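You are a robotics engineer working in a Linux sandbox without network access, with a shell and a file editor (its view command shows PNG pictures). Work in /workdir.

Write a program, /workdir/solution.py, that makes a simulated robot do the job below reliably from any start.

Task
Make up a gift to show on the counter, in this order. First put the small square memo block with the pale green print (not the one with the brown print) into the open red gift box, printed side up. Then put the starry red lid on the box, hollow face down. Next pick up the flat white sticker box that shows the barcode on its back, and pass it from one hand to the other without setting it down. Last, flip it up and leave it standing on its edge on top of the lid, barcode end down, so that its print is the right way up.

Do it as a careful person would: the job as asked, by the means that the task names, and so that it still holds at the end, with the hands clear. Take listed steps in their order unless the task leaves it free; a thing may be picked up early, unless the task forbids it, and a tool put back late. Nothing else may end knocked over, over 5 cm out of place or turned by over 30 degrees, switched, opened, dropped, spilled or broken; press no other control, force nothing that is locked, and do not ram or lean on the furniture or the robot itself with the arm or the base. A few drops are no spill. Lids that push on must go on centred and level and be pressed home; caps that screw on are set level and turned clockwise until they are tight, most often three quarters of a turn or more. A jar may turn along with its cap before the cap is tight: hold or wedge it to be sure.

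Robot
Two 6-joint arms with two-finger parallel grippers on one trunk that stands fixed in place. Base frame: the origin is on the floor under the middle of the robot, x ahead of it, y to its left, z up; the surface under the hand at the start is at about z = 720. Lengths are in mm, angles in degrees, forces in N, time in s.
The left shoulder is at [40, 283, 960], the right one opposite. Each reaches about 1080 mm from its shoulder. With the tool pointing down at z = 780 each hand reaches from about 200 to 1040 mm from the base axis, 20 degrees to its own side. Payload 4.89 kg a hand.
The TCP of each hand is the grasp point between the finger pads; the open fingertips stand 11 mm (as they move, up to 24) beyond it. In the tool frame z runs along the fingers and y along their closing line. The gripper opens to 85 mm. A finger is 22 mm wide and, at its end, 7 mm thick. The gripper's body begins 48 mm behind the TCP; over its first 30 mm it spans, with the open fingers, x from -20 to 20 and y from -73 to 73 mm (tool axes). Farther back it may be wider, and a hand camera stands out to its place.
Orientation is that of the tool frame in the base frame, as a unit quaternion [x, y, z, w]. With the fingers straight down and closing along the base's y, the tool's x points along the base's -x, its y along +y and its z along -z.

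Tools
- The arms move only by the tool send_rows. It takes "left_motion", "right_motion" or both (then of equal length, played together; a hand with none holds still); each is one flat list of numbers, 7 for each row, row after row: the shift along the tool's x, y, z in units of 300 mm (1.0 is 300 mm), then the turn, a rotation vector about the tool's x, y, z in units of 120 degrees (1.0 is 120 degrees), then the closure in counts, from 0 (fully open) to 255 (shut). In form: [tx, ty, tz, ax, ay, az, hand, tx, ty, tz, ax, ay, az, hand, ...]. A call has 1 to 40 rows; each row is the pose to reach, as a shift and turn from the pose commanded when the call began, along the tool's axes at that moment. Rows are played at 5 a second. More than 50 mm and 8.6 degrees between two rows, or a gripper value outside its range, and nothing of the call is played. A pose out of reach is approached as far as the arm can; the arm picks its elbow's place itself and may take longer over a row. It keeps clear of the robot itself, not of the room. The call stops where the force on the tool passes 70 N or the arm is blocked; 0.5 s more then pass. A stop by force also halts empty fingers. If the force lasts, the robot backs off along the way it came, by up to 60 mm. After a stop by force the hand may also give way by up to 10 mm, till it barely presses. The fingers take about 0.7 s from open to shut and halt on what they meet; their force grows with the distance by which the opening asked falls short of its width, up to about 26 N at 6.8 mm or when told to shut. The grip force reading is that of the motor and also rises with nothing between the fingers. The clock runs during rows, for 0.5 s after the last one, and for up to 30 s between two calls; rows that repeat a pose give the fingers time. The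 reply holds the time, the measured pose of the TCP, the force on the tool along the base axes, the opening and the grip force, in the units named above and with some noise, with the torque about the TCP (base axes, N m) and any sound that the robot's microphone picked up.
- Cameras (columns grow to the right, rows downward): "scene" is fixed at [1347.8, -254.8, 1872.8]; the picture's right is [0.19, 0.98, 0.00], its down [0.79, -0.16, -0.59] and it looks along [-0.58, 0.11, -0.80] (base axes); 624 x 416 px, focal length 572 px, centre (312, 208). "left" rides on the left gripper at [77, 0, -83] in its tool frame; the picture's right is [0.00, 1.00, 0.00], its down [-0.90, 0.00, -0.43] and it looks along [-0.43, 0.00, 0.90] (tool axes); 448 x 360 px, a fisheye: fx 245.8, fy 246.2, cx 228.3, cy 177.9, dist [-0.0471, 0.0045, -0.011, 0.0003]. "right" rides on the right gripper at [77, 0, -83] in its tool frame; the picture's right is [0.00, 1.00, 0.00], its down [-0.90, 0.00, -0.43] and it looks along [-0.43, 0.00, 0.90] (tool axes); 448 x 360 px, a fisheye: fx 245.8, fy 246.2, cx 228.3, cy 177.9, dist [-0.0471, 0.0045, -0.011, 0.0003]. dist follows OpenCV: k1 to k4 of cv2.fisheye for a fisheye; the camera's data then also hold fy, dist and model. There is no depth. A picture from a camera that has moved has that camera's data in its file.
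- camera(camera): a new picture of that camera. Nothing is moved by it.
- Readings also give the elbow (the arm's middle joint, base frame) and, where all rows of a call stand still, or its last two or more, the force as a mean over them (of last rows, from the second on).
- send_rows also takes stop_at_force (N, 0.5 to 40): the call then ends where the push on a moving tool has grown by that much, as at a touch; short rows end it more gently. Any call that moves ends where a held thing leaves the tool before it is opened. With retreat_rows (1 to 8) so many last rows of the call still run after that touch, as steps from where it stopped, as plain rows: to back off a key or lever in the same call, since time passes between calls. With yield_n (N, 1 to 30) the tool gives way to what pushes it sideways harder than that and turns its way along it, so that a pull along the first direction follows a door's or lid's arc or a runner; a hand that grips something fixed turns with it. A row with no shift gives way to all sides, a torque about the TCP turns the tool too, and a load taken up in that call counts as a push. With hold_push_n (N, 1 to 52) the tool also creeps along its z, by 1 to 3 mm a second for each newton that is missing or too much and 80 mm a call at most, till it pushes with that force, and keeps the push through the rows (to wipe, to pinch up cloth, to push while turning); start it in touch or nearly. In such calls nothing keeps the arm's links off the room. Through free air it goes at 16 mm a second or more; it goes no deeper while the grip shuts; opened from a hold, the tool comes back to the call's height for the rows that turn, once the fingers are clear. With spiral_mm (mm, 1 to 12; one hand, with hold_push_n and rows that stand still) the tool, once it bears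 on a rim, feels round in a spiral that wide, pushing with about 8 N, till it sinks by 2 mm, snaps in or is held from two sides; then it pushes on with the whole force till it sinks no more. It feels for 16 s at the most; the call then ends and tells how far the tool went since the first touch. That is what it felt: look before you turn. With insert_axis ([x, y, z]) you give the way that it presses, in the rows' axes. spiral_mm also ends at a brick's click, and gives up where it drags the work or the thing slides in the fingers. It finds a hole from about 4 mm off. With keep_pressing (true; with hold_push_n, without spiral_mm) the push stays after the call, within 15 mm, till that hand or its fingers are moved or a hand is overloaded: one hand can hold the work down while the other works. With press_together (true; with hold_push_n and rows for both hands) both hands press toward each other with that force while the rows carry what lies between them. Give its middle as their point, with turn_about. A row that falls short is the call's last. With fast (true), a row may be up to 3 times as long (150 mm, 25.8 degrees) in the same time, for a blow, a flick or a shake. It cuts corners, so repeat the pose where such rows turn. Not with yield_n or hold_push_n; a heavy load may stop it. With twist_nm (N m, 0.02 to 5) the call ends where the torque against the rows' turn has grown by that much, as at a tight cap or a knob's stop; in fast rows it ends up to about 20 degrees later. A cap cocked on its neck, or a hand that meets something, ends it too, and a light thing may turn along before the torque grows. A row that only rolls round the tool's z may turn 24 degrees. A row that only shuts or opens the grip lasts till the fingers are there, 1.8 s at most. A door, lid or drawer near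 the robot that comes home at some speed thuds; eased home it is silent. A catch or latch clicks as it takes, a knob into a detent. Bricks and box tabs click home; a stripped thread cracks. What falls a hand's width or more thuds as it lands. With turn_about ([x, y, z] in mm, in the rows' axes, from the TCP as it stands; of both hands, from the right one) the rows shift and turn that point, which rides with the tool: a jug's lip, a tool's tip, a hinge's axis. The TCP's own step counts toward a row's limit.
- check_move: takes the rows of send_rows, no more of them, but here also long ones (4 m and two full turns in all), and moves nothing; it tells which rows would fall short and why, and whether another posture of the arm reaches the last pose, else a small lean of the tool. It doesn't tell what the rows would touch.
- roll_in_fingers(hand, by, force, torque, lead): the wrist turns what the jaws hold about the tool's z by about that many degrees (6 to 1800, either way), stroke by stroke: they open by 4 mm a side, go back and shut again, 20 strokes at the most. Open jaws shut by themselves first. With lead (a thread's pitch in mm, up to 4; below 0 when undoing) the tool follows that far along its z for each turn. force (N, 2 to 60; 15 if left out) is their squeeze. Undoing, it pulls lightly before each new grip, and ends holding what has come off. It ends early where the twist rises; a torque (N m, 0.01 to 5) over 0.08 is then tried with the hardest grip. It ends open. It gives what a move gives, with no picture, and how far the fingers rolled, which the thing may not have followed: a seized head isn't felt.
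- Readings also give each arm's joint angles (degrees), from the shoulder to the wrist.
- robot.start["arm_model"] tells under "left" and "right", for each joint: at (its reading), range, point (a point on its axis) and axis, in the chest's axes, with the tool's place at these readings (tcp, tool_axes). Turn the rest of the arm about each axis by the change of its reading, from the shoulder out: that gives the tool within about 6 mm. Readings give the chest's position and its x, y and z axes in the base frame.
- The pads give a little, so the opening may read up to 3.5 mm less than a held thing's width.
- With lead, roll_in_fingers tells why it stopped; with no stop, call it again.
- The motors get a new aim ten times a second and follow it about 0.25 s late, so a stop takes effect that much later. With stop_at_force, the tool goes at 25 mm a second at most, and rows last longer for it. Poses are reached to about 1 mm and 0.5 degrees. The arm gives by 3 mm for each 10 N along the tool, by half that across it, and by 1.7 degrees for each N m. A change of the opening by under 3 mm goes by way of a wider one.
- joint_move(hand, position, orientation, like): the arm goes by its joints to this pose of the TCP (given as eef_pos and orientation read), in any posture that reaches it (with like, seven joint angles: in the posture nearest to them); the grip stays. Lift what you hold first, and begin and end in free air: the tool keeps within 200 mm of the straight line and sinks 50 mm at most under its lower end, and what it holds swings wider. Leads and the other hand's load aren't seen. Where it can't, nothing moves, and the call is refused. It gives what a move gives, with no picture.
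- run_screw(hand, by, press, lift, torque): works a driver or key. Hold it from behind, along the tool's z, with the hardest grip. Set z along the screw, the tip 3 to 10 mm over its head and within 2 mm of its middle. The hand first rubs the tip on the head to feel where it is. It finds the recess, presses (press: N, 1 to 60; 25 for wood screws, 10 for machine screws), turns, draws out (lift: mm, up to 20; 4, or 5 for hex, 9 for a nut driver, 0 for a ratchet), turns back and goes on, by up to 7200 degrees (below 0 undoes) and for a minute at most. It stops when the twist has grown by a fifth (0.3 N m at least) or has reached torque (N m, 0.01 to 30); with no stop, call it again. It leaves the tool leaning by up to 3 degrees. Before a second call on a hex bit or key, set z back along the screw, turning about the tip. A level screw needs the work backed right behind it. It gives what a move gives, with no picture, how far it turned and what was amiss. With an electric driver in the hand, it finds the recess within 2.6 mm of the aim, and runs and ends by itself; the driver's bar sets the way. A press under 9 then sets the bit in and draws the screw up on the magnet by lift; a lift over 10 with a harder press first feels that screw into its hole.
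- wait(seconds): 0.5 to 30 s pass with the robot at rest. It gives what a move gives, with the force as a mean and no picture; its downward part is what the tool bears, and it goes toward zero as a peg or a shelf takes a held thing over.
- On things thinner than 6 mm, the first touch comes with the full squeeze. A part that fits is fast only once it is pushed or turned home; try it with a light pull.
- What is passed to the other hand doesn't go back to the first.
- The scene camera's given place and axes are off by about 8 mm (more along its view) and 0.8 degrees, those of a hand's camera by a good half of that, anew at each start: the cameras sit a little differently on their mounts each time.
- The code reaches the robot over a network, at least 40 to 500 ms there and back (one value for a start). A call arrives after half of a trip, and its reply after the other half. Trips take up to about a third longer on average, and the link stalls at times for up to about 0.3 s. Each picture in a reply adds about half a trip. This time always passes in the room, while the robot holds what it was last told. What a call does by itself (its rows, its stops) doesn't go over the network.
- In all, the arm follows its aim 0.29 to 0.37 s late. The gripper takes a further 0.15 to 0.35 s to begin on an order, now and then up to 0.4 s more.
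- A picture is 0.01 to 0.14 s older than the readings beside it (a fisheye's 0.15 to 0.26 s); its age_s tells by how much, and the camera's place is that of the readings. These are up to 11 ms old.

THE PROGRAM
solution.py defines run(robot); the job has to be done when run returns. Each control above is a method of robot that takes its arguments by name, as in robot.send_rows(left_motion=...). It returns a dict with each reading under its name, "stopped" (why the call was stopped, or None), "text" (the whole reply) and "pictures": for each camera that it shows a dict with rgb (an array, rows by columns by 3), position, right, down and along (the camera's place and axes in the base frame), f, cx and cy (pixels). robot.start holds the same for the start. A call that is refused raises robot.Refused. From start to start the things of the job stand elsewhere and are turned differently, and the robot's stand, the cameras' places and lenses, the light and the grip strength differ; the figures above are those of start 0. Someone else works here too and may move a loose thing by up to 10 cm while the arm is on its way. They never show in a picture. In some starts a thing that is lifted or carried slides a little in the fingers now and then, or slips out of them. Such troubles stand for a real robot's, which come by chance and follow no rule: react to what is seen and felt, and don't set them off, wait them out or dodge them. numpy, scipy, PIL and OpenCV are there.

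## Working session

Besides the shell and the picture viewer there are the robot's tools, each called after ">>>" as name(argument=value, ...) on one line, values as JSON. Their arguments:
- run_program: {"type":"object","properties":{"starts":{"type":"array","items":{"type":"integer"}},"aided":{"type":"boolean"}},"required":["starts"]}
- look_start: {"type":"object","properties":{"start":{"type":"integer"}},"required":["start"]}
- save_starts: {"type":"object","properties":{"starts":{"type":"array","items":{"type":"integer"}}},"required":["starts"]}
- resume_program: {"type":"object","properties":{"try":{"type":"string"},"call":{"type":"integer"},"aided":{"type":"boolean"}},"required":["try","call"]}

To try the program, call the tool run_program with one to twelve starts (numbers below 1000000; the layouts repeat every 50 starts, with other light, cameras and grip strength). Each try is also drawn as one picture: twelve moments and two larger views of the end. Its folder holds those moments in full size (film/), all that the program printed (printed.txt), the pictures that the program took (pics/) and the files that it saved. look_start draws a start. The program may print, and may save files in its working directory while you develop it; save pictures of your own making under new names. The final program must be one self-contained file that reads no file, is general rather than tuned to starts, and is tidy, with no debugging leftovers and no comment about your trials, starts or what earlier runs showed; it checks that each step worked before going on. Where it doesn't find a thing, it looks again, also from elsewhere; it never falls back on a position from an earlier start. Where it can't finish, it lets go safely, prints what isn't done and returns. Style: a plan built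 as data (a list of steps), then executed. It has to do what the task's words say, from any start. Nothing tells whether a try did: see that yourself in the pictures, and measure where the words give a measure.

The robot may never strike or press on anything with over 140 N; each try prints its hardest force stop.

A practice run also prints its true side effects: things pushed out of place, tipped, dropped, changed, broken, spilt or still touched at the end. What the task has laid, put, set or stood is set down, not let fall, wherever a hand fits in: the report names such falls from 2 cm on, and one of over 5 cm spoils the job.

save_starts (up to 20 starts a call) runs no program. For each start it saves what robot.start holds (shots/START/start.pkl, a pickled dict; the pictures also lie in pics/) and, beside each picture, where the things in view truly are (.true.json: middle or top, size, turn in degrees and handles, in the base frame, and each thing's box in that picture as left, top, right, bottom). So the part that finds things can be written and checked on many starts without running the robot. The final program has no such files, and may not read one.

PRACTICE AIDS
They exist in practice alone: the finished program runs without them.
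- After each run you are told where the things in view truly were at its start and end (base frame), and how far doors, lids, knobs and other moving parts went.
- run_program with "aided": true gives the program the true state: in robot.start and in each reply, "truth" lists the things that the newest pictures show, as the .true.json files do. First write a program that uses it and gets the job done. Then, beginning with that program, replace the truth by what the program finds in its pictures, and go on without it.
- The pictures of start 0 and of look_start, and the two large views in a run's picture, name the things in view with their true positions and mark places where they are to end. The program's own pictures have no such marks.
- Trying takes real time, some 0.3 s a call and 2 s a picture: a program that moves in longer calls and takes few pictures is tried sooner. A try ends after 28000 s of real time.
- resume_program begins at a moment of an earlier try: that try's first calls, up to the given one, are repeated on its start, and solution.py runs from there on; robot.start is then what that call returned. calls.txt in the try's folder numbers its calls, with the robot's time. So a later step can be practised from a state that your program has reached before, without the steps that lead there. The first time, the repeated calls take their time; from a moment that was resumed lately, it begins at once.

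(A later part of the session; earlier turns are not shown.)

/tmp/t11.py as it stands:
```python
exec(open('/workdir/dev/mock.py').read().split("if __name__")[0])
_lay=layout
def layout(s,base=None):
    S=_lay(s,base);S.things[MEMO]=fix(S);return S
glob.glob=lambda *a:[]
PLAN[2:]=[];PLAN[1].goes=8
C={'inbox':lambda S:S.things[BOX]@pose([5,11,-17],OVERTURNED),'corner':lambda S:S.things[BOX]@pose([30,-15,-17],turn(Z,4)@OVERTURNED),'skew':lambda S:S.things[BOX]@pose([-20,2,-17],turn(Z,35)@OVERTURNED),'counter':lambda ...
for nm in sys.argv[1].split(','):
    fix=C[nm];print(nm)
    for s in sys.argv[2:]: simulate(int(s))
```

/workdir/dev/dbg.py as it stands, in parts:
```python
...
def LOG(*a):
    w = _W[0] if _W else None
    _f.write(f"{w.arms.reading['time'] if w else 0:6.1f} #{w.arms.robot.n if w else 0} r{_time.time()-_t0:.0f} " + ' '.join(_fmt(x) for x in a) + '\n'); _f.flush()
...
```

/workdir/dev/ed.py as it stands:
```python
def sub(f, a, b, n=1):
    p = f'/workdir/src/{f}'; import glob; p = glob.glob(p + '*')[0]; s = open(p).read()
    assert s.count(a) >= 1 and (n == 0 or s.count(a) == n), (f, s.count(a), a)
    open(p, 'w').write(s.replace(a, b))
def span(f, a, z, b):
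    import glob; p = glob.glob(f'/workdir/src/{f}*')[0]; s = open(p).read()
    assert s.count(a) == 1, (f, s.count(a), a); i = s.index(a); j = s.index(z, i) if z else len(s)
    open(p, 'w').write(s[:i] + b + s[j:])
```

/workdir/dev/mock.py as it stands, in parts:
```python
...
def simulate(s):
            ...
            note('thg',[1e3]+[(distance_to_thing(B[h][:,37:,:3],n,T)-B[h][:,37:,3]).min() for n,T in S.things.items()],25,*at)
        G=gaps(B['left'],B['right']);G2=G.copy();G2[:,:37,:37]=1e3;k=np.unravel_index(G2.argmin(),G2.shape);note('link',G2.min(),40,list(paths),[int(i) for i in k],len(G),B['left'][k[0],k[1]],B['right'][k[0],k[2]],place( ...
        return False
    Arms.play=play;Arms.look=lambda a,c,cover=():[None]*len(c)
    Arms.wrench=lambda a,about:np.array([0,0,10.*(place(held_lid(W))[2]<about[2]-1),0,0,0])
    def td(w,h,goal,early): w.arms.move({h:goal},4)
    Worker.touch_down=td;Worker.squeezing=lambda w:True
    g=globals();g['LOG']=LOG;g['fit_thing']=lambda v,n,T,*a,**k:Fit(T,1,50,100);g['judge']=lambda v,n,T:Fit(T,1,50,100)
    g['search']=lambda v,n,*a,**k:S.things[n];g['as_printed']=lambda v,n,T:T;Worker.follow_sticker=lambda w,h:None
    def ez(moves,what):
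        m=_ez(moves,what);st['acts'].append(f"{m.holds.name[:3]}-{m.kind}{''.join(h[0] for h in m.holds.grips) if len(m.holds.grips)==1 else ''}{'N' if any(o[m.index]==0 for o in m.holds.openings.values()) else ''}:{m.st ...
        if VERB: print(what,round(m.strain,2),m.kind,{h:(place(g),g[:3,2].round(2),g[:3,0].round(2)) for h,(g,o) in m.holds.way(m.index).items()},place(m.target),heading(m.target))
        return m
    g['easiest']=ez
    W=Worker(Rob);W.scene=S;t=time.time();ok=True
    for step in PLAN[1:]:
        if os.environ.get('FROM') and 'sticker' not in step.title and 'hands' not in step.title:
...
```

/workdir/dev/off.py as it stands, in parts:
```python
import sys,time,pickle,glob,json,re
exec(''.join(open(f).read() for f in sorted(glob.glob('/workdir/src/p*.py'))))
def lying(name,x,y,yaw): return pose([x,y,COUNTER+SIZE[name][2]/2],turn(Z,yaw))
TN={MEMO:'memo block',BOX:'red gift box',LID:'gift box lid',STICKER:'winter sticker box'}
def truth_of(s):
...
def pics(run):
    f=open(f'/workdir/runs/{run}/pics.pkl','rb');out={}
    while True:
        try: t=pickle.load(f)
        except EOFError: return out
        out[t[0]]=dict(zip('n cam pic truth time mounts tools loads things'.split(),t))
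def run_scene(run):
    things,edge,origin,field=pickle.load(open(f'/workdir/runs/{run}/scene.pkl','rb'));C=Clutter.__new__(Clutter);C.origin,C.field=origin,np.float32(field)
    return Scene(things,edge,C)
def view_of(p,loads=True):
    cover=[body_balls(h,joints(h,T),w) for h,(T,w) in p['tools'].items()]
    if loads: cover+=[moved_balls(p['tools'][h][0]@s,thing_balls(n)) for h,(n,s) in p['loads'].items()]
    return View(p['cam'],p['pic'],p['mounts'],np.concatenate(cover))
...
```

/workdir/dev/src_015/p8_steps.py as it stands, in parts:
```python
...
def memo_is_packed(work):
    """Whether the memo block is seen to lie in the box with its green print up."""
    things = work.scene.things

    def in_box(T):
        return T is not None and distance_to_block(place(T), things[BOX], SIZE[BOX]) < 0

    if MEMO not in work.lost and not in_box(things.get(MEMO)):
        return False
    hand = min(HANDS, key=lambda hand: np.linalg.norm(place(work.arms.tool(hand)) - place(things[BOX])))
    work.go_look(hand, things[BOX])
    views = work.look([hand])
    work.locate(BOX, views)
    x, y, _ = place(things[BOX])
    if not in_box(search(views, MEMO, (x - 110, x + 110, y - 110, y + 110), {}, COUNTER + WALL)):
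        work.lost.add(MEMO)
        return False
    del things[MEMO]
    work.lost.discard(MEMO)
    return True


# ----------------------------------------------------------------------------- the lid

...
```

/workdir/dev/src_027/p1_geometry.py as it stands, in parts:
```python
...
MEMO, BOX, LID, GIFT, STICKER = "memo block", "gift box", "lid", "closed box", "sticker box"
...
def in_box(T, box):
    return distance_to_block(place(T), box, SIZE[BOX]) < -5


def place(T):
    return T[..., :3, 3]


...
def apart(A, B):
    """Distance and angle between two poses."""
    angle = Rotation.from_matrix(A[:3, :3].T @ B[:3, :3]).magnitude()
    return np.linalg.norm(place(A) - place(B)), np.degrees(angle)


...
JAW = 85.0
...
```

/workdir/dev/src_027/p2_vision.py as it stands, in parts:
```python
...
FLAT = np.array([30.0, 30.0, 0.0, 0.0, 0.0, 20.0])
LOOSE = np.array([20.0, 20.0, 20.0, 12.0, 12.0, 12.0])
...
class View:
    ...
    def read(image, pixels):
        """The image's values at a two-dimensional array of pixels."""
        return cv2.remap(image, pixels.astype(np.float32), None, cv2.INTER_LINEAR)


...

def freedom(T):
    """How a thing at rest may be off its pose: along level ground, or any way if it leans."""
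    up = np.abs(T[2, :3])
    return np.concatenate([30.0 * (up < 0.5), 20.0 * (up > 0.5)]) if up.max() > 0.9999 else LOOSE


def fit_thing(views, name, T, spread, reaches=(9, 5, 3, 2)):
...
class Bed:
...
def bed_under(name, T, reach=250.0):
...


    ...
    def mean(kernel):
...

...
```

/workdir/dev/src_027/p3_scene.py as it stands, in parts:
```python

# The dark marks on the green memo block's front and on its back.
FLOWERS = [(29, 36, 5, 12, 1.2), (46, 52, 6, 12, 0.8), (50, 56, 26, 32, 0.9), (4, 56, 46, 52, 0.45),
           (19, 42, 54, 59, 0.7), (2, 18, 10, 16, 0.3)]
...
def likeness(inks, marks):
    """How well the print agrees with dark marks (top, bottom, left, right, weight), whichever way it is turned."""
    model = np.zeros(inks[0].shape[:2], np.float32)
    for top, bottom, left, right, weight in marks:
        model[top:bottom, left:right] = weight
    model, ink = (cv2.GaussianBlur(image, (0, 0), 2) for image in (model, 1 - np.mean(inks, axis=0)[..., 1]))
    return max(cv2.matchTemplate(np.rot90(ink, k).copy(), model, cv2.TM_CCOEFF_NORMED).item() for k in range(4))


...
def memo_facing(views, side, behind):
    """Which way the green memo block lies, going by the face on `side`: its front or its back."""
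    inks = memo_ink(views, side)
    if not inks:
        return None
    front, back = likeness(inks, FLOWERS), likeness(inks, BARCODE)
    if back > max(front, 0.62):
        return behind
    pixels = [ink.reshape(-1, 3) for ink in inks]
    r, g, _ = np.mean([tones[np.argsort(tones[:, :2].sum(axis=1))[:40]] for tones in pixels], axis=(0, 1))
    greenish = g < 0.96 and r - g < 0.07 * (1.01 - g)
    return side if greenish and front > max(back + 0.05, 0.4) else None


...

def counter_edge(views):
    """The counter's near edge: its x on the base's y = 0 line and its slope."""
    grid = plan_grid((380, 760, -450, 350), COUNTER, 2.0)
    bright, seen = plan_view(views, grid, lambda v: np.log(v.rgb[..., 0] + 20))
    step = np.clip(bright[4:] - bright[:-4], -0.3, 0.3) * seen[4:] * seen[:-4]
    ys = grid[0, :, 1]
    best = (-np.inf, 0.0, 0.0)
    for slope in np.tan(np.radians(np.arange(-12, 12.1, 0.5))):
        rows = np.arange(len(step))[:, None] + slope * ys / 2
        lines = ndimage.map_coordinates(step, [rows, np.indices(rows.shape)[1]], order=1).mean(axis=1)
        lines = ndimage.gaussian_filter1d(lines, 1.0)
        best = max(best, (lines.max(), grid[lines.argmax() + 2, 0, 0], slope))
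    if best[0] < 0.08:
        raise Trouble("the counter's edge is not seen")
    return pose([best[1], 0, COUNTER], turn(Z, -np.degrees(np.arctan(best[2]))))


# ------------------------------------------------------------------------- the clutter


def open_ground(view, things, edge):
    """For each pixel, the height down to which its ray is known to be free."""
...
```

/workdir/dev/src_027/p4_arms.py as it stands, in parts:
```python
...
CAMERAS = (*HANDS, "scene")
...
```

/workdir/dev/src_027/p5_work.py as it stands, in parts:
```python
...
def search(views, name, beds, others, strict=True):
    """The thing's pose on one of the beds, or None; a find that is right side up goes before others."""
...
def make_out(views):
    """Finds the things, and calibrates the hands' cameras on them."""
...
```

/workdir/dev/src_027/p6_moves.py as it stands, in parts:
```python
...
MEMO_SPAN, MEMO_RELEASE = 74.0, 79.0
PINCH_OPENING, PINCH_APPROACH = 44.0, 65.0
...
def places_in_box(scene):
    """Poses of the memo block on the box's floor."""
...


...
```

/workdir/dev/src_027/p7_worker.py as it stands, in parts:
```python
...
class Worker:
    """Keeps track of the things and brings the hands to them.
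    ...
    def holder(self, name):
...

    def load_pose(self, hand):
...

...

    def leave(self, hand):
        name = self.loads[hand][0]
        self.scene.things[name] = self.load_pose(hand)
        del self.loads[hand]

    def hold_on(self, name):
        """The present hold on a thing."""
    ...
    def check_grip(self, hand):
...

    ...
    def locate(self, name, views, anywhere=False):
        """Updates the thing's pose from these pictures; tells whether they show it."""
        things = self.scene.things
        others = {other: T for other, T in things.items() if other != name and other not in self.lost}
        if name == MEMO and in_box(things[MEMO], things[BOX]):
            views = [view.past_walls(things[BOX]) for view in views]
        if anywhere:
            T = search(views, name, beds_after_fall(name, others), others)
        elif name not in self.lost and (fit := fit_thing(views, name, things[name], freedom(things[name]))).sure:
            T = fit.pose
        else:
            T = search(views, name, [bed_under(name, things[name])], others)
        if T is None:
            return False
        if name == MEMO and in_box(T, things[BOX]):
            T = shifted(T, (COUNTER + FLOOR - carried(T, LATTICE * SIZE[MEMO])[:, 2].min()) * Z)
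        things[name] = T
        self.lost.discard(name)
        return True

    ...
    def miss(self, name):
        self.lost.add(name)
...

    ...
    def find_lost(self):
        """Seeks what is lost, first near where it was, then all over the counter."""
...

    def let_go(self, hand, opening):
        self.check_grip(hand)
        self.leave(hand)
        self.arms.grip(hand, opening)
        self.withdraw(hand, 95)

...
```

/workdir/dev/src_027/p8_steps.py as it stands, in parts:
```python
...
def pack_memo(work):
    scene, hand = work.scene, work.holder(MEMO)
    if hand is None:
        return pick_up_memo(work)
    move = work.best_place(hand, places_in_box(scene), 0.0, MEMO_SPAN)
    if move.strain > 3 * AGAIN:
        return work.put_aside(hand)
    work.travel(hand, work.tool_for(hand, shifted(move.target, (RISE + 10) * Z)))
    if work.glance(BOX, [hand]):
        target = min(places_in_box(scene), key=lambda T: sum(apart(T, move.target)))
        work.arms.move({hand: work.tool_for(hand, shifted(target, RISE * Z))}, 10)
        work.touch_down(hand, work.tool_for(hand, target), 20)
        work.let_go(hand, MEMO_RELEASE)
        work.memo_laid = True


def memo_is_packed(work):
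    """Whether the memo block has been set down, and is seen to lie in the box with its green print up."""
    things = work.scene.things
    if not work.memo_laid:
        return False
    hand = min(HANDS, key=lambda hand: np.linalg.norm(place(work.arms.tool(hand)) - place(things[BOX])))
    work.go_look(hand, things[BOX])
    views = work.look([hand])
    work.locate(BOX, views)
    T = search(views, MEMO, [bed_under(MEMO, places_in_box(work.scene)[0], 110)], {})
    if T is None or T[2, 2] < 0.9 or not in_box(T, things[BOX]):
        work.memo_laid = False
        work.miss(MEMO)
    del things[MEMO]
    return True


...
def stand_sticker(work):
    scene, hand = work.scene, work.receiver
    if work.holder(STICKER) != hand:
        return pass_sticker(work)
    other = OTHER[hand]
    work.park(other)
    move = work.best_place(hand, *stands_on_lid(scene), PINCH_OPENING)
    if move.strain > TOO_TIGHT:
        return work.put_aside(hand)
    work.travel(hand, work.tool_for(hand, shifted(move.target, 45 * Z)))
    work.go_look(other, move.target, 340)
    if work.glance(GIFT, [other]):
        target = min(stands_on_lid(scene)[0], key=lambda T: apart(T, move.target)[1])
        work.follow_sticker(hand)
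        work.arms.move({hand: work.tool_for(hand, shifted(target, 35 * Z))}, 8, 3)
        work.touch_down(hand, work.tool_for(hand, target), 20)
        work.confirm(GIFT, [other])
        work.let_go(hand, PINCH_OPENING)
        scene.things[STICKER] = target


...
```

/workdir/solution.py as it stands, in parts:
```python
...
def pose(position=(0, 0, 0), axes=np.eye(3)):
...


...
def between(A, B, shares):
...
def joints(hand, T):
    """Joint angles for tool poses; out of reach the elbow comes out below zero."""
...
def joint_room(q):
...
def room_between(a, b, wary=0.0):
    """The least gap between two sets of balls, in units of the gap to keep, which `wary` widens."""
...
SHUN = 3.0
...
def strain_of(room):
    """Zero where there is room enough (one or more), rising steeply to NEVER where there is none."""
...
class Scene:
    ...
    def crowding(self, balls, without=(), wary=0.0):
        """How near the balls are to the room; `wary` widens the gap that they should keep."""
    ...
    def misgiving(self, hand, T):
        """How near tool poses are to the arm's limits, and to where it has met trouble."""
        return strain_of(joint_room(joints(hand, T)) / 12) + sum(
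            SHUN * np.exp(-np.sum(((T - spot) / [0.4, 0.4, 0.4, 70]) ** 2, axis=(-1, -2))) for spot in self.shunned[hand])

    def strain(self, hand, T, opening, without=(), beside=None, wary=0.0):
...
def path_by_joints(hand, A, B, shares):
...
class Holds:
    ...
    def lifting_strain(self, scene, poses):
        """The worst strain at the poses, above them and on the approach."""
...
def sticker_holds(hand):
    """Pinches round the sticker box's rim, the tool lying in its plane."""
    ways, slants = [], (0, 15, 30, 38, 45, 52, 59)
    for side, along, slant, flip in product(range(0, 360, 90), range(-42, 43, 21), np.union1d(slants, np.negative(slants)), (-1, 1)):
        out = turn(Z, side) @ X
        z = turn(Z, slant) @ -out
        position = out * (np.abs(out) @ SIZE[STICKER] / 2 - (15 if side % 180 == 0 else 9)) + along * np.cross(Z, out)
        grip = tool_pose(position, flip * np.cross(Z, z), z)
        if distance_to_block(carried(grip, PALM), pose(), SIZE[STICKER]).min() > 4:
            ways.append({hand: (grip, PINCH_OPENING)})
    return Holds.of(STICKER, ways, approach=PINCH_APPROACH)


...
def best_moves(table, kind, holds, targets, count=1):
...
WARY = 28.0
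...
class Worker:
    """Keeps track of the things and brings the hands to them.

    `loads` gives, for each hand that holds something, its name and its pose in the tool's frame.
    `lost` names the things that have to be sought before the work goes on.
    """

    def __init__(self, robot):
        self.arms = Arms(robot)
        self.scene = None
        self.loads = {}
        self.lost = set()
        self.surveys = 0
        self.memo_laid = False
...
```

```bash
cd /workdir; export OMP_NUM_THREADS=1 OPENBLAS_NUM_THREADS=1; cat > /tmp/e.py <<'E'
exec(open('/workdir/dev/ed.py').read())
sub('p3','''    model, ink = (cv2.GaussianBlur(image, (0, 0), 2) for image in (model, 1 - np.mean(inks, axis=0)[..., 1]))
    return max(cv2.matchTemplate(np.rot90(ink, k).copy(), model, cv2.TM_CCOEFF_NORMED).item() for k in range(4))
''','''    model, ink = (cv2.GaussianBlur(image, (0, 0), 2) - cv2.GaussianBlur(image, (0, 0), 6)
                  for image in (model, 1 - np.mean(inks, axis=0)[..., 1]))
    return max(cv2.matchTemplate(np.rot90(ink, k).copy(), model[1:-1, 1:-1], cv2.TM_CCOEFF_NORMED).max()
               for k in range(4))
''')
sub('p3','front > max(back + 0.05, 0.4)','front > max(back + 0.05, 0.5)')
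sub('p2','''def freedom(T):
    """How a thing at rest may be off its pose: along level ground, or any way if it leans."""
    up = np.abs(T[2, :3])
    return np.concatenate([30.0 * (up < 0.5), 20.0 * (up > 0.5)]) if up.max() > 0.9999 else LOOSE
''','''def freedom(T, leaning=LOOSE):
    """How a thing at rest may be off its pose: along level ground, unless it leans."""
    up = np.abs(T[2, :3])
    return np.concatenate([30.0 * (up < 0.5), 20.0 * (up > 0.5)]) if up.max() > 0.9999 else leaning
''')
sub('p7','''        things = self.scene.things
        others = {other: T for other, T in things.items() if other != name and other not in self.lost}
        if name == MEMO and in_box(things[MEMO], things[BOX]):
''','''        things, before = self.scene.things, self.scene.things[name]
        others = {other: T for other, T in things.items() if other != name and other not in self.lost}
        if name == MEMO and in_box(before, things[BOX]):
''')
sub('p7','''(fit := fit_thing(views, name, things[name], freedom(things[name]))).sure:
            T = fit.pose
        else:
            T = search(views, name, [bed_under(name, things[name])], others)''','''(fit := fit_thing(views, name, before, freedom(before, FLAT))).sure:
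            T = fit.pose
        else:
            T = search(views, name, [bed_under(name, before)], others)''')
sub('p8','''        work.let_go(hand, MEMO_RELEASE)
        work.memo_laid = True
''','''        work.let_go(hand, target, MEMO_RELEASE)
        work.memo_laid = True
''')
sub('p8','''    T = search(views, MEMO, [bed_under(MEMO, places_in_box(work.scene)[0], 110)], {})
    if T is None or T[2, 2] < 0.9 or not in_box(T, things[BOX]):
        work.memo_laid = False
        work.miss(MEMO)
    del things[MEMO]
    return True
''','''    work.lost.add(MEMO)
    if not work.locate(MEMO, views):
        work.find_lost()
    work.memo_laid = things[MEMO][2, 2] > 0.9 and in_box(things[MEMO], things[BOX])
    if work.memo_laid:
        del things[MEMO]
    return work.memo_laid
''')
sub('p8','''        work.let_go(hand, PINCH_OPENING)
        scene.things[STICKER] = target
''','''        work.let_go(hand, target, PINCH_OPENING)
''')
sub('p7','''    def leave(self, hand):
        name = self.loads[hand][0]
        self.scene.things[name] = self.load_pose(hand)
        del self.loads[hand]

''','')
sub('p7','''    def let_go(self, hand, opening):
        self.check_grip(hand)
        self.leave(hand)
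''','''    def let_go(self, hand, at, opening):
        self.check_grip(hand)
        self.scene.things[self.loads.pop(hand)[0]] = at
''')
sub('p7','''        name = self.loads[hand][0]
        self.let_go(hand, JAW if name == MEMO else PINCH_OPENING)
        self.scene.things[name] = target
''','''        self.let_go(hand, target, JAW if hand == self.holder(MEMO) else PINCH_OPENING)
''')
E
python /tmp/e.py; grep -n "leave(" src/*.py dev/mock.py /tmp/t11.py; cat /tmp/t13.py
```

```text
exec(open('/workdir/dev/off.py').read())
np.set_printoptions(suppress=True,linewidth=200,precision=2)
class R: start={}
def loc(run,ks,M=None,lost=True,anywhere=False):
    P=pics(run);W=Worker(R);W.scene=run_scene(run);k0=min(k for k in P if k>=ks[0]);W.scene.things=dict(P[k0]['things'])
    if M is not None: W.scene.things[MEMO]=M
    if lost: W.lost.add(MEMO)
    V=[view_of(P[k]) for k in P if ks[0]<=k<=ks[1]];t=time.time()
    ok=W.locate(MEMO,V,anywhere);T=W.scene.things[MEMO];print(run,ks,len(V),anywhere,ok,place(T),T[:3,2],heading(T).round(1),round(judge([v.past_walls(W.scene.things[BOX]) for v in V],MEMO,T).support,2),round(time.time()-t),flush=True)
    return W,V
if __name__=='__main__':
  if sys.argv[1]=='a':
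    loc('026_start112',(57,67));loc('026_start112',(57,67),anywhere=True)
    loc('026_start117',(56,66));loc('026_start117',(56,66),anywhere=True)
    loc('026_start113',(55,65));loc('026_start114',(101,145),anywhere=True)
  else:
    loc('026_start115',(99,109));loc('026_start115',(120,167),anywhere=True)
    P=pics('026_start117');print([k for k in P if k<130]);loc('026_start117',(78,125),anywhere=True)
```

```bash
cd /workdir; export OMP_NUM_THREADS=1 OPENBLAS_NUM_THREADS=1; cat > /tmp/c6.py <<'E'
exec(open('/tmp/t13.py').read().split("if __name__")[0])
import os
P=pics('027_start115');W=Worker(R);W.scene=run_scene('027_start115');k0=min(k for k in P if k>=100);W.scene.things=dict(P[k0]['things'])
for k in sorted(P):
    if k>=100 and P[k]['cam']!='scene' and k<175:
        b=W.scene.things[MEMO];ok=W.locate(MEMO,[view_of(P[k])]);print(k,ok,np.round(apart(b,W.scene.things[MEMO]),1),end='; ');W.scene.things[MEMO]=b
print();n=bad=0
for d in sorted(glob.glob('/workdir/runs/*/scene.pkl')):
    run=d.split('/')[-2]
    if not os.path.exists(d.replace('scene','pics')): continue
    P=pics(run);L=[p for p in P.values() if p['things'] and MEMO in p['things'] and p['cam']!='scene' and BOX in p['things']]
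    if not L: continue
    p=L[-1];tr=[t for t in (p['truth'] or []) if t['name']=='memo block' and t['centre'][2]==735 and t['tilt']==0]
    if not tr or p['loads']: continue
    W=Worker(R);W.scene=run_scene(run);W.scene.things=th=dict(p['things']);th[MEMO]=min(places_in_box(W.scene),key=lambda T:sum(apart(T,th[MEMO])))
    V=[view_of(p)];W.locate(BOX,V);W.lost.add(MEMO);ok=W.locate(MEMO,V);n+=1
    e=np.linalg.norm(place(th[MEMO])-tr[0]['centre'])
    if not(ok and th[MEMO][2,2]>.9 and in_box(th[MEMO],th[BOX]) and e<4): bad+=1;print(run,p['n'],ok,th[MEMO][2,2],e)
print(n,bad)
E
cat > /tmp/c7.py <<'E'
exec(open('/workdir/dev/off.py').read())
import os
n=0
for d in sorted(glob.glob('/workdir/runs/*/scene.pkl'))[::-1]:
    run=d.split('/')[-2]
    if not os.path.exists(d.replace('scene','pics')): continue
    P=pics(run);S=run_scene(run);M={c:np.zeros(6) for c in CAMERAS}
    V=[view_of({**p,'mounts':M}) for p in P.values() if not p['things'] and p['cam']!='scene'][:12];t=time.time()
    try:
        th=make_out(V);e=max(np.linalg.norm(place(th[k])-place(S.things[k])) for k in th);up=th[MEMO][2,2]>.9 and apart(th[STICKER],S.things[STICKER])[1]<3
        print(run,'ok' if e<3 and up else 'BAD',round(e,1),round(time.time()-t),flush=True)
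    except Trouble as x: print(run,'BAD',x,flush=True)
E
python /tmp/c7.py > /tmp/c7.txt 2>&1 &
python /tmp/c6.py; sleep 200; cat /tmp/c7.txt | awk '{printf "%s ", $2=="ok"? "ok("$4"s)" : $0}'
```

```text
103 True [0.7 0.2]; 108 True [0.7 0.2]; 113 True [0.7 0.1]; 119 False [0. 0.]; 125 True [2.7 0.3]; 134 True [2.6 0.3]; 140 False [0. 0.]; 148 True [0.6 0. ]; 155 True [1.2 0.1]; 160 True [0.8 0. ]; 167 True [0.9 0. ]; 172 True [0.8 0.1]; 
88 0
ok(24s) ok(25s) ok(21s) ok(20s) ok(19s) ok(22s) ok(22s) ok(24s) ok(28s) ok(30s) 
```

```bash
cd /workdir; awk 'length>120{print FILENAME":"FNR": "$0}' src/p*.py; python -m pyflakes --version 2>&1 | head -1; python - <<'E'
import ast,glob,re
s=''.join(open(f).read() for f in sorted(glob.glob('/workdir/src/p*.py')))
s=re.sub(r'^ *LOG\(.*\n','',s,flags=re.M)
t=ast.parse(s)
names=[]
for n in ast.walk(t):
    if isinstance(n,(ast.FunctionDef,ast.ClassDef)): names.append(n.name)
for n in t.body:
    if isinstance(n,ast.Assign):
        for x in ast.walk(n.targets[0]):
            if isinstance(x,ast.Name): names.append(x.id)
    if isinstance(n,(ast.Import,ast.ImportFrom)): names+=[a.asname or a.name for a in n.names]
print([n for n in names if len(re.findall(r'\b'+n+r'\b',s))<2])
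for f in ast.walk(t):
    if isinstance(f,ast.FunctionDef):
        st={x.id for x in ast.walk(f) if isinstance(x,ast.Name) and isinstance(x.ctx,ast.Store)}|{a.arg for a in f.args.args}
        ld={x.id for x in ast.walk(f) if isinstance(x,ast.Name) and isinstance(x.ctx,ast.Load)}
        if st-ld-{'_','self'}: print(f.name,st-ld-{'_','self'})
E
```

```text
src/p3_scene.py:172:         return np.where(distance > 0, np.hypot(distance, self.VOXEL * np.linalg.norm(index - inside, axis=-1)), distance)
src/p5_work.py:10: TRUNK = [(pose([10, 0, 770]), [320, 1080, 70]), (pose([0, 0, 370]), [160, 160, 740]), (pose([-110, 0, 1100]), [70, 70, 600])]
src/p5_work.py:55:             SHUN * np.exp(-np.sum(((T - spot) / [0.4, 0.4, 0.4, 70]) ** 2, axis=(-1, -2))) for spot in self.shunned[hand])
src/p5_work.py:85:         legs = [path_by_joints(hand, A, B, shares) if by_joints else between(A, B, shares) for A, B in zip(ways, ways[1:])]
src/p6_moves.py:136:     for side, along, slant, flip in product(range(0, 360, 90), range(-42, 43, 21), np.union1d(slants, np.negative(slants)), (-1, 1)):
src/p6_moves.py:237:         table = holds.lifting_strain(scene, start[None]) + holds.lifting_strain(scene, targets) + askew + leaning + faults
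src/p7_worker.py:101:         return np.column_stack([*own, self.scene.crowding(parts, wary=WARY) + strain_of(room_between(parts, beside, WARY))])
src/p7_worker.py:136:         strides = np.clip(42 / (1 + 1.5 * np.sqrt(ndimage.maximum_filter1d(tightness, 5))), 6, 25 if hand in self.loads else 42)
src/p8_steps.py:15:     LOG("scene camera", work.arms.distrusted, overview.clear.mean(), [judge([overview], name, T) for name, T in things.items()])
python3.13: No module named pyflakes
['run', '__getitem__']
```

```bash
cd /workdir; export OMP_NUM_THREADS=1 OPENBLAS_NUM_THREADS=1; cat > /tmp/e.py <<'E'
exec(open('/workdir/dev/ed.py').read())
sub('p3','''        return np.where(distance > 0, np.hypot(distance, self.VOXEL * np.linalg.norm(index - inside, axis=-1)), distance)
''','''        beyond = self.VOXEL * np.linalg.norm(index - inside, axis=-1)
        return np.where(distance > 0, np.hypot(distance, beyond), distance)
''')
sub('p3','''# The dark marks on the green memo block's front and on its back.
''','''# ------------------------------------------------------------------ reading the prints

# The dark marks (top, bottom, left, right, weight) on the green memo block's front and on its back.
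''')
sub('p3','''"""How well the print agrees with dark marks (top, bottom, left, right, weight), whichever way it is turned."""''','''"""How well the print agrees with these marks, whichever way it is turned."""''')
sub('p3','''def counter_edge(views):''','''# ------------------------------------------------------------------------- the counter


def counter_edge(views):''')
sub('p3','''# ------------------------------------------------------------------------- the clutter


''','')
sub('p5','''TRUNK = [(pose([10, 0, 770]), [320, 1080, 70]), (pose([0, 0, 370]), [160, 160, 740]), (pose([-110, 0, 1100]), [70, 70, 600])]
''','''# The robot's own body, as blocks.
TRUNK = [
    (pose([10, 0, 770]), [320, 1080, 70]),
    (pose([0, 0, 370]), [160, 160, 740]),
    (pose([-110, 0, 1100]), [70, 70, 600]),
]
''')
sub('p5','''        return strain_of(joint_room(joints(hand, T)) / 12) + sum(
            SHUN * np.exp(-np.sum(((T - spot) / [0.4, 0.4, 0.4, 70]) ** 2, axis=(-1, -2))) for spot in self.shunned[hand])
''','''        offs = [np.sum(((T - spot) / [0.4, 0.4, 0.4, 70]) ** 2, axis=(-1, -2)) for spot in self.shunned[hand]]
        return strain_of(joint_room(joints(hand, T)) / 12) + sum(SHUN * np.exp(-off) for off in offs)
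''')
sub('p5','''        legs = [path_by_joints(hand, A, B, shares) if by_joints else between(A, B, shares) for A, B in zip(ways, ways[1:])]
''','''        legs = [path_by_joints(hand, A, B, shares) if by_joints else between(A, B, shares)
                for A, B in zip(ways, ways[1:])]
''')
sub('p6','''    ways, slants = [], (0, 15, 30, 38, 45, 52, 59)
    for side, along, slant, flip in product(range(0, 360, 90), range(-42, 43, 21), np.union1d(slants, np.negative(slants)), (-1, 1)):
''','''    ways, slants = [], np.unique(np.outer((-1, 1), (0, 15, 30, 38, 45, 52, 59)))
    for side, along, slant, flip in product(range(0, 360, 90), range(-42, 43, 21), slants, (-1, 1)):
''')
sub('p6','''        table = holds.lifting_strain(scene, start[None]) + holds.lifting_strain(scene, targets) + askew + leaning + faults
        moves += best_moves(table, "slide", holds, targets)
''','''        table = holds.lifting_strain(scene, start[None]) + holds.lifting_strain(scene, targets)
        moves += best_moves(table + askew + leaning + faults, "slide", holds, targets)
''')
sub('p7','''        return np.column_stack([*own, self.scene.crowding(parts, wary=WARY) + strain_of(room_between(parts, beside, WARY))])
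''','''        around = self.scene.crowding(parts, wary=WARY) + strain_of(room_between(parts, beside, WARY))
        return np.column_stack([*own, around])
''')
sub('p7','''        strides = np.clip(42 / (1 + 1.5 * np.sqrt(ndimage.maximum_filter1d(tightness, 5))), 6, 25 if hand in self.loads else 42)
''','''        longest = 25 if hand in self.loads else 42
        strides = np.clip(42 / (1 + 1.5 * np.sqrt(ndimage.maximum_filter1d(tightness, 5))), 6, longest)
''')
sub('p7','''    `lost` names the things that have to be sought before the work goes on.
''','''    `lost` names the things that have to be sought before the work goes on. `receiver` is the
    hand to which the sticker box has been passed.
''')
E
python /tmp/e.py; cat > dev/build.sh <<'E'
#!/bin/bash
# usage: build.sh [extra files]; with none, the final program (LOG lines stripped)
cd /workdir
if [ $# -eq 0 ]; then cat src/p*.py | grep -vE '^ *LOG\(' > solution.py; else cat src/p*.py "$@" > solution.py; fi
python -c "import ast;ast.parse(open('solution.py').read())"; wc -l solution.py
E
grep -n "LOG(" src/*.py | cut -c1-150; cat /tmp/c7.txt | awk '{printf "%s ", $2=="ok"? "ok" : $0}'; head -5 src/p3_scene.py
```

```text
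src/p7_worker.py:137:        LOG("route", hand, worst, len(route), tightness.max())
src/p7_worker.py:292:        LOG("follow", err(fit.pose, self.load_pose(hand)), fit)
src/p8_steps.py:15:    LOG("scene camera", work.arms.distrusted, overview.clear.mean(), [judge([overview], name, T) for name, T in things.items()])
src/p8_steps.py:143:    LOG("squeezed", [err(T, lid) for T in felt.values()])
src/p8_steps.py:160:    LOG("in hand", err(fit.pose, lid), fit)
src/p8_steps.py:174:            LOG("lay", height, load.round(1), err(held_lid(work), target))
src/p8_steps.py:310:    LOG("proud", place(arms.tool(hand))[2] - place(goal)[2])
src/p8_steps.py:472:    LOG("stands", err(fit.pose, things[STICKER]), fit)
ok ok ok ok ok ok ok ok ok ok ok ok ok ok 

# ------------------------------------------------------------------ reading the prints

# The dark marks (top, bottom, left, right, weight) on the green memo block's front and on its back.
```

```bash
cd /workdir; export OMP_NUM_THREADS=1 OPENBLAS_NUM_THREADS=1; sed -i "s/g\['search'\]=lambda v,n,\*a,\*\*k:S.things\[n\];/g['search']=lambda v,n,*a,**k:S.things[n];View.past_walls=None;Worker.locate=lambda w,n,*a,**k:w.lost.discard(n) or True;/" dev/mock.py; (python dev/mock.py 0:30 > /tmp/m1.txt 2>&1 &); sleep 570; cut -c1-220 /tmp/m1.txt;  cat /tmp/c7.txt | awk '{printf "%s ", $2=="ok"? "ok" : $0}'
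```

```text
0 OK e558 t238 cpu35 jnt11 clut27 cnt43 own70 thg90 link68 hand21 | mem-putl:0.4 lid-putN:1.1 clo-pressr:0.1 sti-slidel:3.5 sti-pinchr:0.0 sti-pass:1.2 sti-pass:1.2
1 OK e560 t251 cpu48 jnt10 clut27 cnt42 own70 thg79 link108 hand18 | mem-putr:0.7 lid-putN:1.6 clo-pressl:0.1 sti-slidel:3.5 sti-pinchr:0.0 sti-pass:1.2 sti-pass:1.2
2 OK e610 t333 cpu88 jnt9 clut39 cnt32 own65 thg79 link68 hand27 | mem-putl:0.4 gif-nudgel:6.0 lid-shift:4.9 lid-putN:1.1 clo-pressl:0.1 sti-slidel:3.4 sti-pinchr:0.0 sti-pass:1.0 sti-pass:1.0
3 OK e610 t251 cpu56 jnt10 clut31 cnt32 own58 thg64 link68 hand27 | mem-putl:1.6 lid-slider:4.4 lid-putN:1.1 clo-pressl:0.1 sti-slidel:3.4 sti-pinchr:0.0 sti-pass:1.0 sti-pass:1.0
4 OK e560 t219 cpu37 jnt11 clut7 cnt42 own66 thg67 link99 hand17 | mem-putl:0.4 lid-putN:1.1 clo-pressr:0.1 sti-slider:3.5 sti-pinchr:0.0 sti-pass:1.2 sti-pass:1.2
5 OK e610 t222 cpu35 jnt11 clut28 cnt32 own70 thg69 link56 hand27 | mem-putr:0.6 lid-putN:1.1 clo-pressr:0.2 sti-slidel:3.5 sti-pinchr:0.0 sti-pass:1.0 sti-pass:1.0
6 OK e510 t229 cpu39 jnt8 clut2 cnt32 own64 thg53 link69 hand18 | mem-putl:0.4 lid-put:0.7 clo-pressl:0.1 sti-slidel:3.9 sti-pinchr:0.4 [router0.5/6] sti-pass:1.2 sti-pass:1.2
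7 OK e558 t254 cpu59 jnt11 clut27 cnt42 own70 thg79 link64 hand17 | mem-putl:0.4 gif-nudgel:2.4 lid-putN:1.1 clo-pressr:0.1 sti-slider:3.5 sti-pinchr:0.0 sti-pass:1.2 sti-pass:1.2
8 OK e560 t226 cpu37 jnt7 clut33 cnt42 own76 thg80 link87 hand17 | mem-putr:0.7 lid-put:0.6 clo-pressr:0.1 sti-slidel:3.4 sti-pinchr:0.0 sti-pass:1.2 sti-pass:1.2
9 OK e558 t233 cpu39 jnt11 clut28 cnt42 own66 thg54 link99 hand18 | mem-putr:0.4 lid-putN:1.1 clo-pressr:0.1 sti-slider:3.5 sti-pinchr:0.0 sti-pass:1.2 sti-pass:1.2
ok ok ok ok ok ok ok ok ok ok ok ok ok ok ok ok ok ok ok ok ok ok ok ok ok ok ok ok ok ok ok ok ok ok ok ok ok ok ok 
```

```bash
cd /workdir; pgrep -af python | cut -c1-100; sed -n '11,$p' /tmp/m1.txt | cut -c1-220; cat /tmp/c7.txt | awk '{printf "%s ", $2=="ok"? "ok" : $0}'; wc -l /tmp/c7.txt; awk 'length>120{print FILENAME":"FNR}' src/p*.py
```

```text
10 OK e610 t388 cpu107 jnt11 clut29 cnt17 own70 thg53 link68 hand27 | mem-putl:0.6 lid-slider:10.1 gif-nudgel:6.4 lid-shiftN:5.8 lid-putN:1.1 clo-pressl:0.2 sti-slider:3.5 sti-pinchr:0.0 sti-pass:1.0 sti-pass:1.0
11 OK e510 t232 cpu47 jnt10 clut35 cnt31 own79 thg82 link72 hand25 | mem-putr:0.4 lid-put:0.2 clo-pressr:0.1 sti-slider:4.3 sti-pinchr:0.4 [router0.5/6] sti-pass:1.2 sti-pass:1.2
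12 OK e560 t244 cpu48 jnt11 clut30 cnt42 own71 thg81 link107 hand17 | mem-putr:0.7 lid-putN:1.1 clo-pressl:0.2 sti-slider:3.5 sti-pinchr:0.0 sti-pass:1.2 sti-pass:1.2
13 OK e558 t291 cpu90 jnt10 clut19 cnt19 own71 thg62 link86 hand21 | mem-putr:0.7 gif-nudgel:8.9 lid-slider:4.1 lid-putN:1.1 clo-pressr:0.1 sti-slider:3.8 sti-pinchr:0.1 sti-pass:1.2 sti-pass:1.2
14 OK e610 t279 cpu67 jnt10 clut45 cnt32 own62 thg79 link35 hand27 | mem-slider:7.1 mem-putr:0.7 gif-nudgel:2.8 lid-putN:2.1 [routel0.4/4] clo-pressl:0.1 sti-slider:3.5 sti-pinchr:0.0 sti-pass:1.0 sti-pass:1.0
ok ok ok ok ok ok ok ok ok ok ok ok ok ok ok ok ok ok ok ok ok ok ok ok ok ok ok ok ok ok ok ok ok ok ok ok ok ok ok ok ok ok ok ok ok ok ok ok ok ok ok 51 /tmp/c7.txt
src/p8_steps.py:15
```

```bash
cd /workdir; kill 11294; rm -rf dev/src_028; cp -r src dev/src_028; dev/build.sh dev/dbg.py
```

```text
2330 solution.py
```

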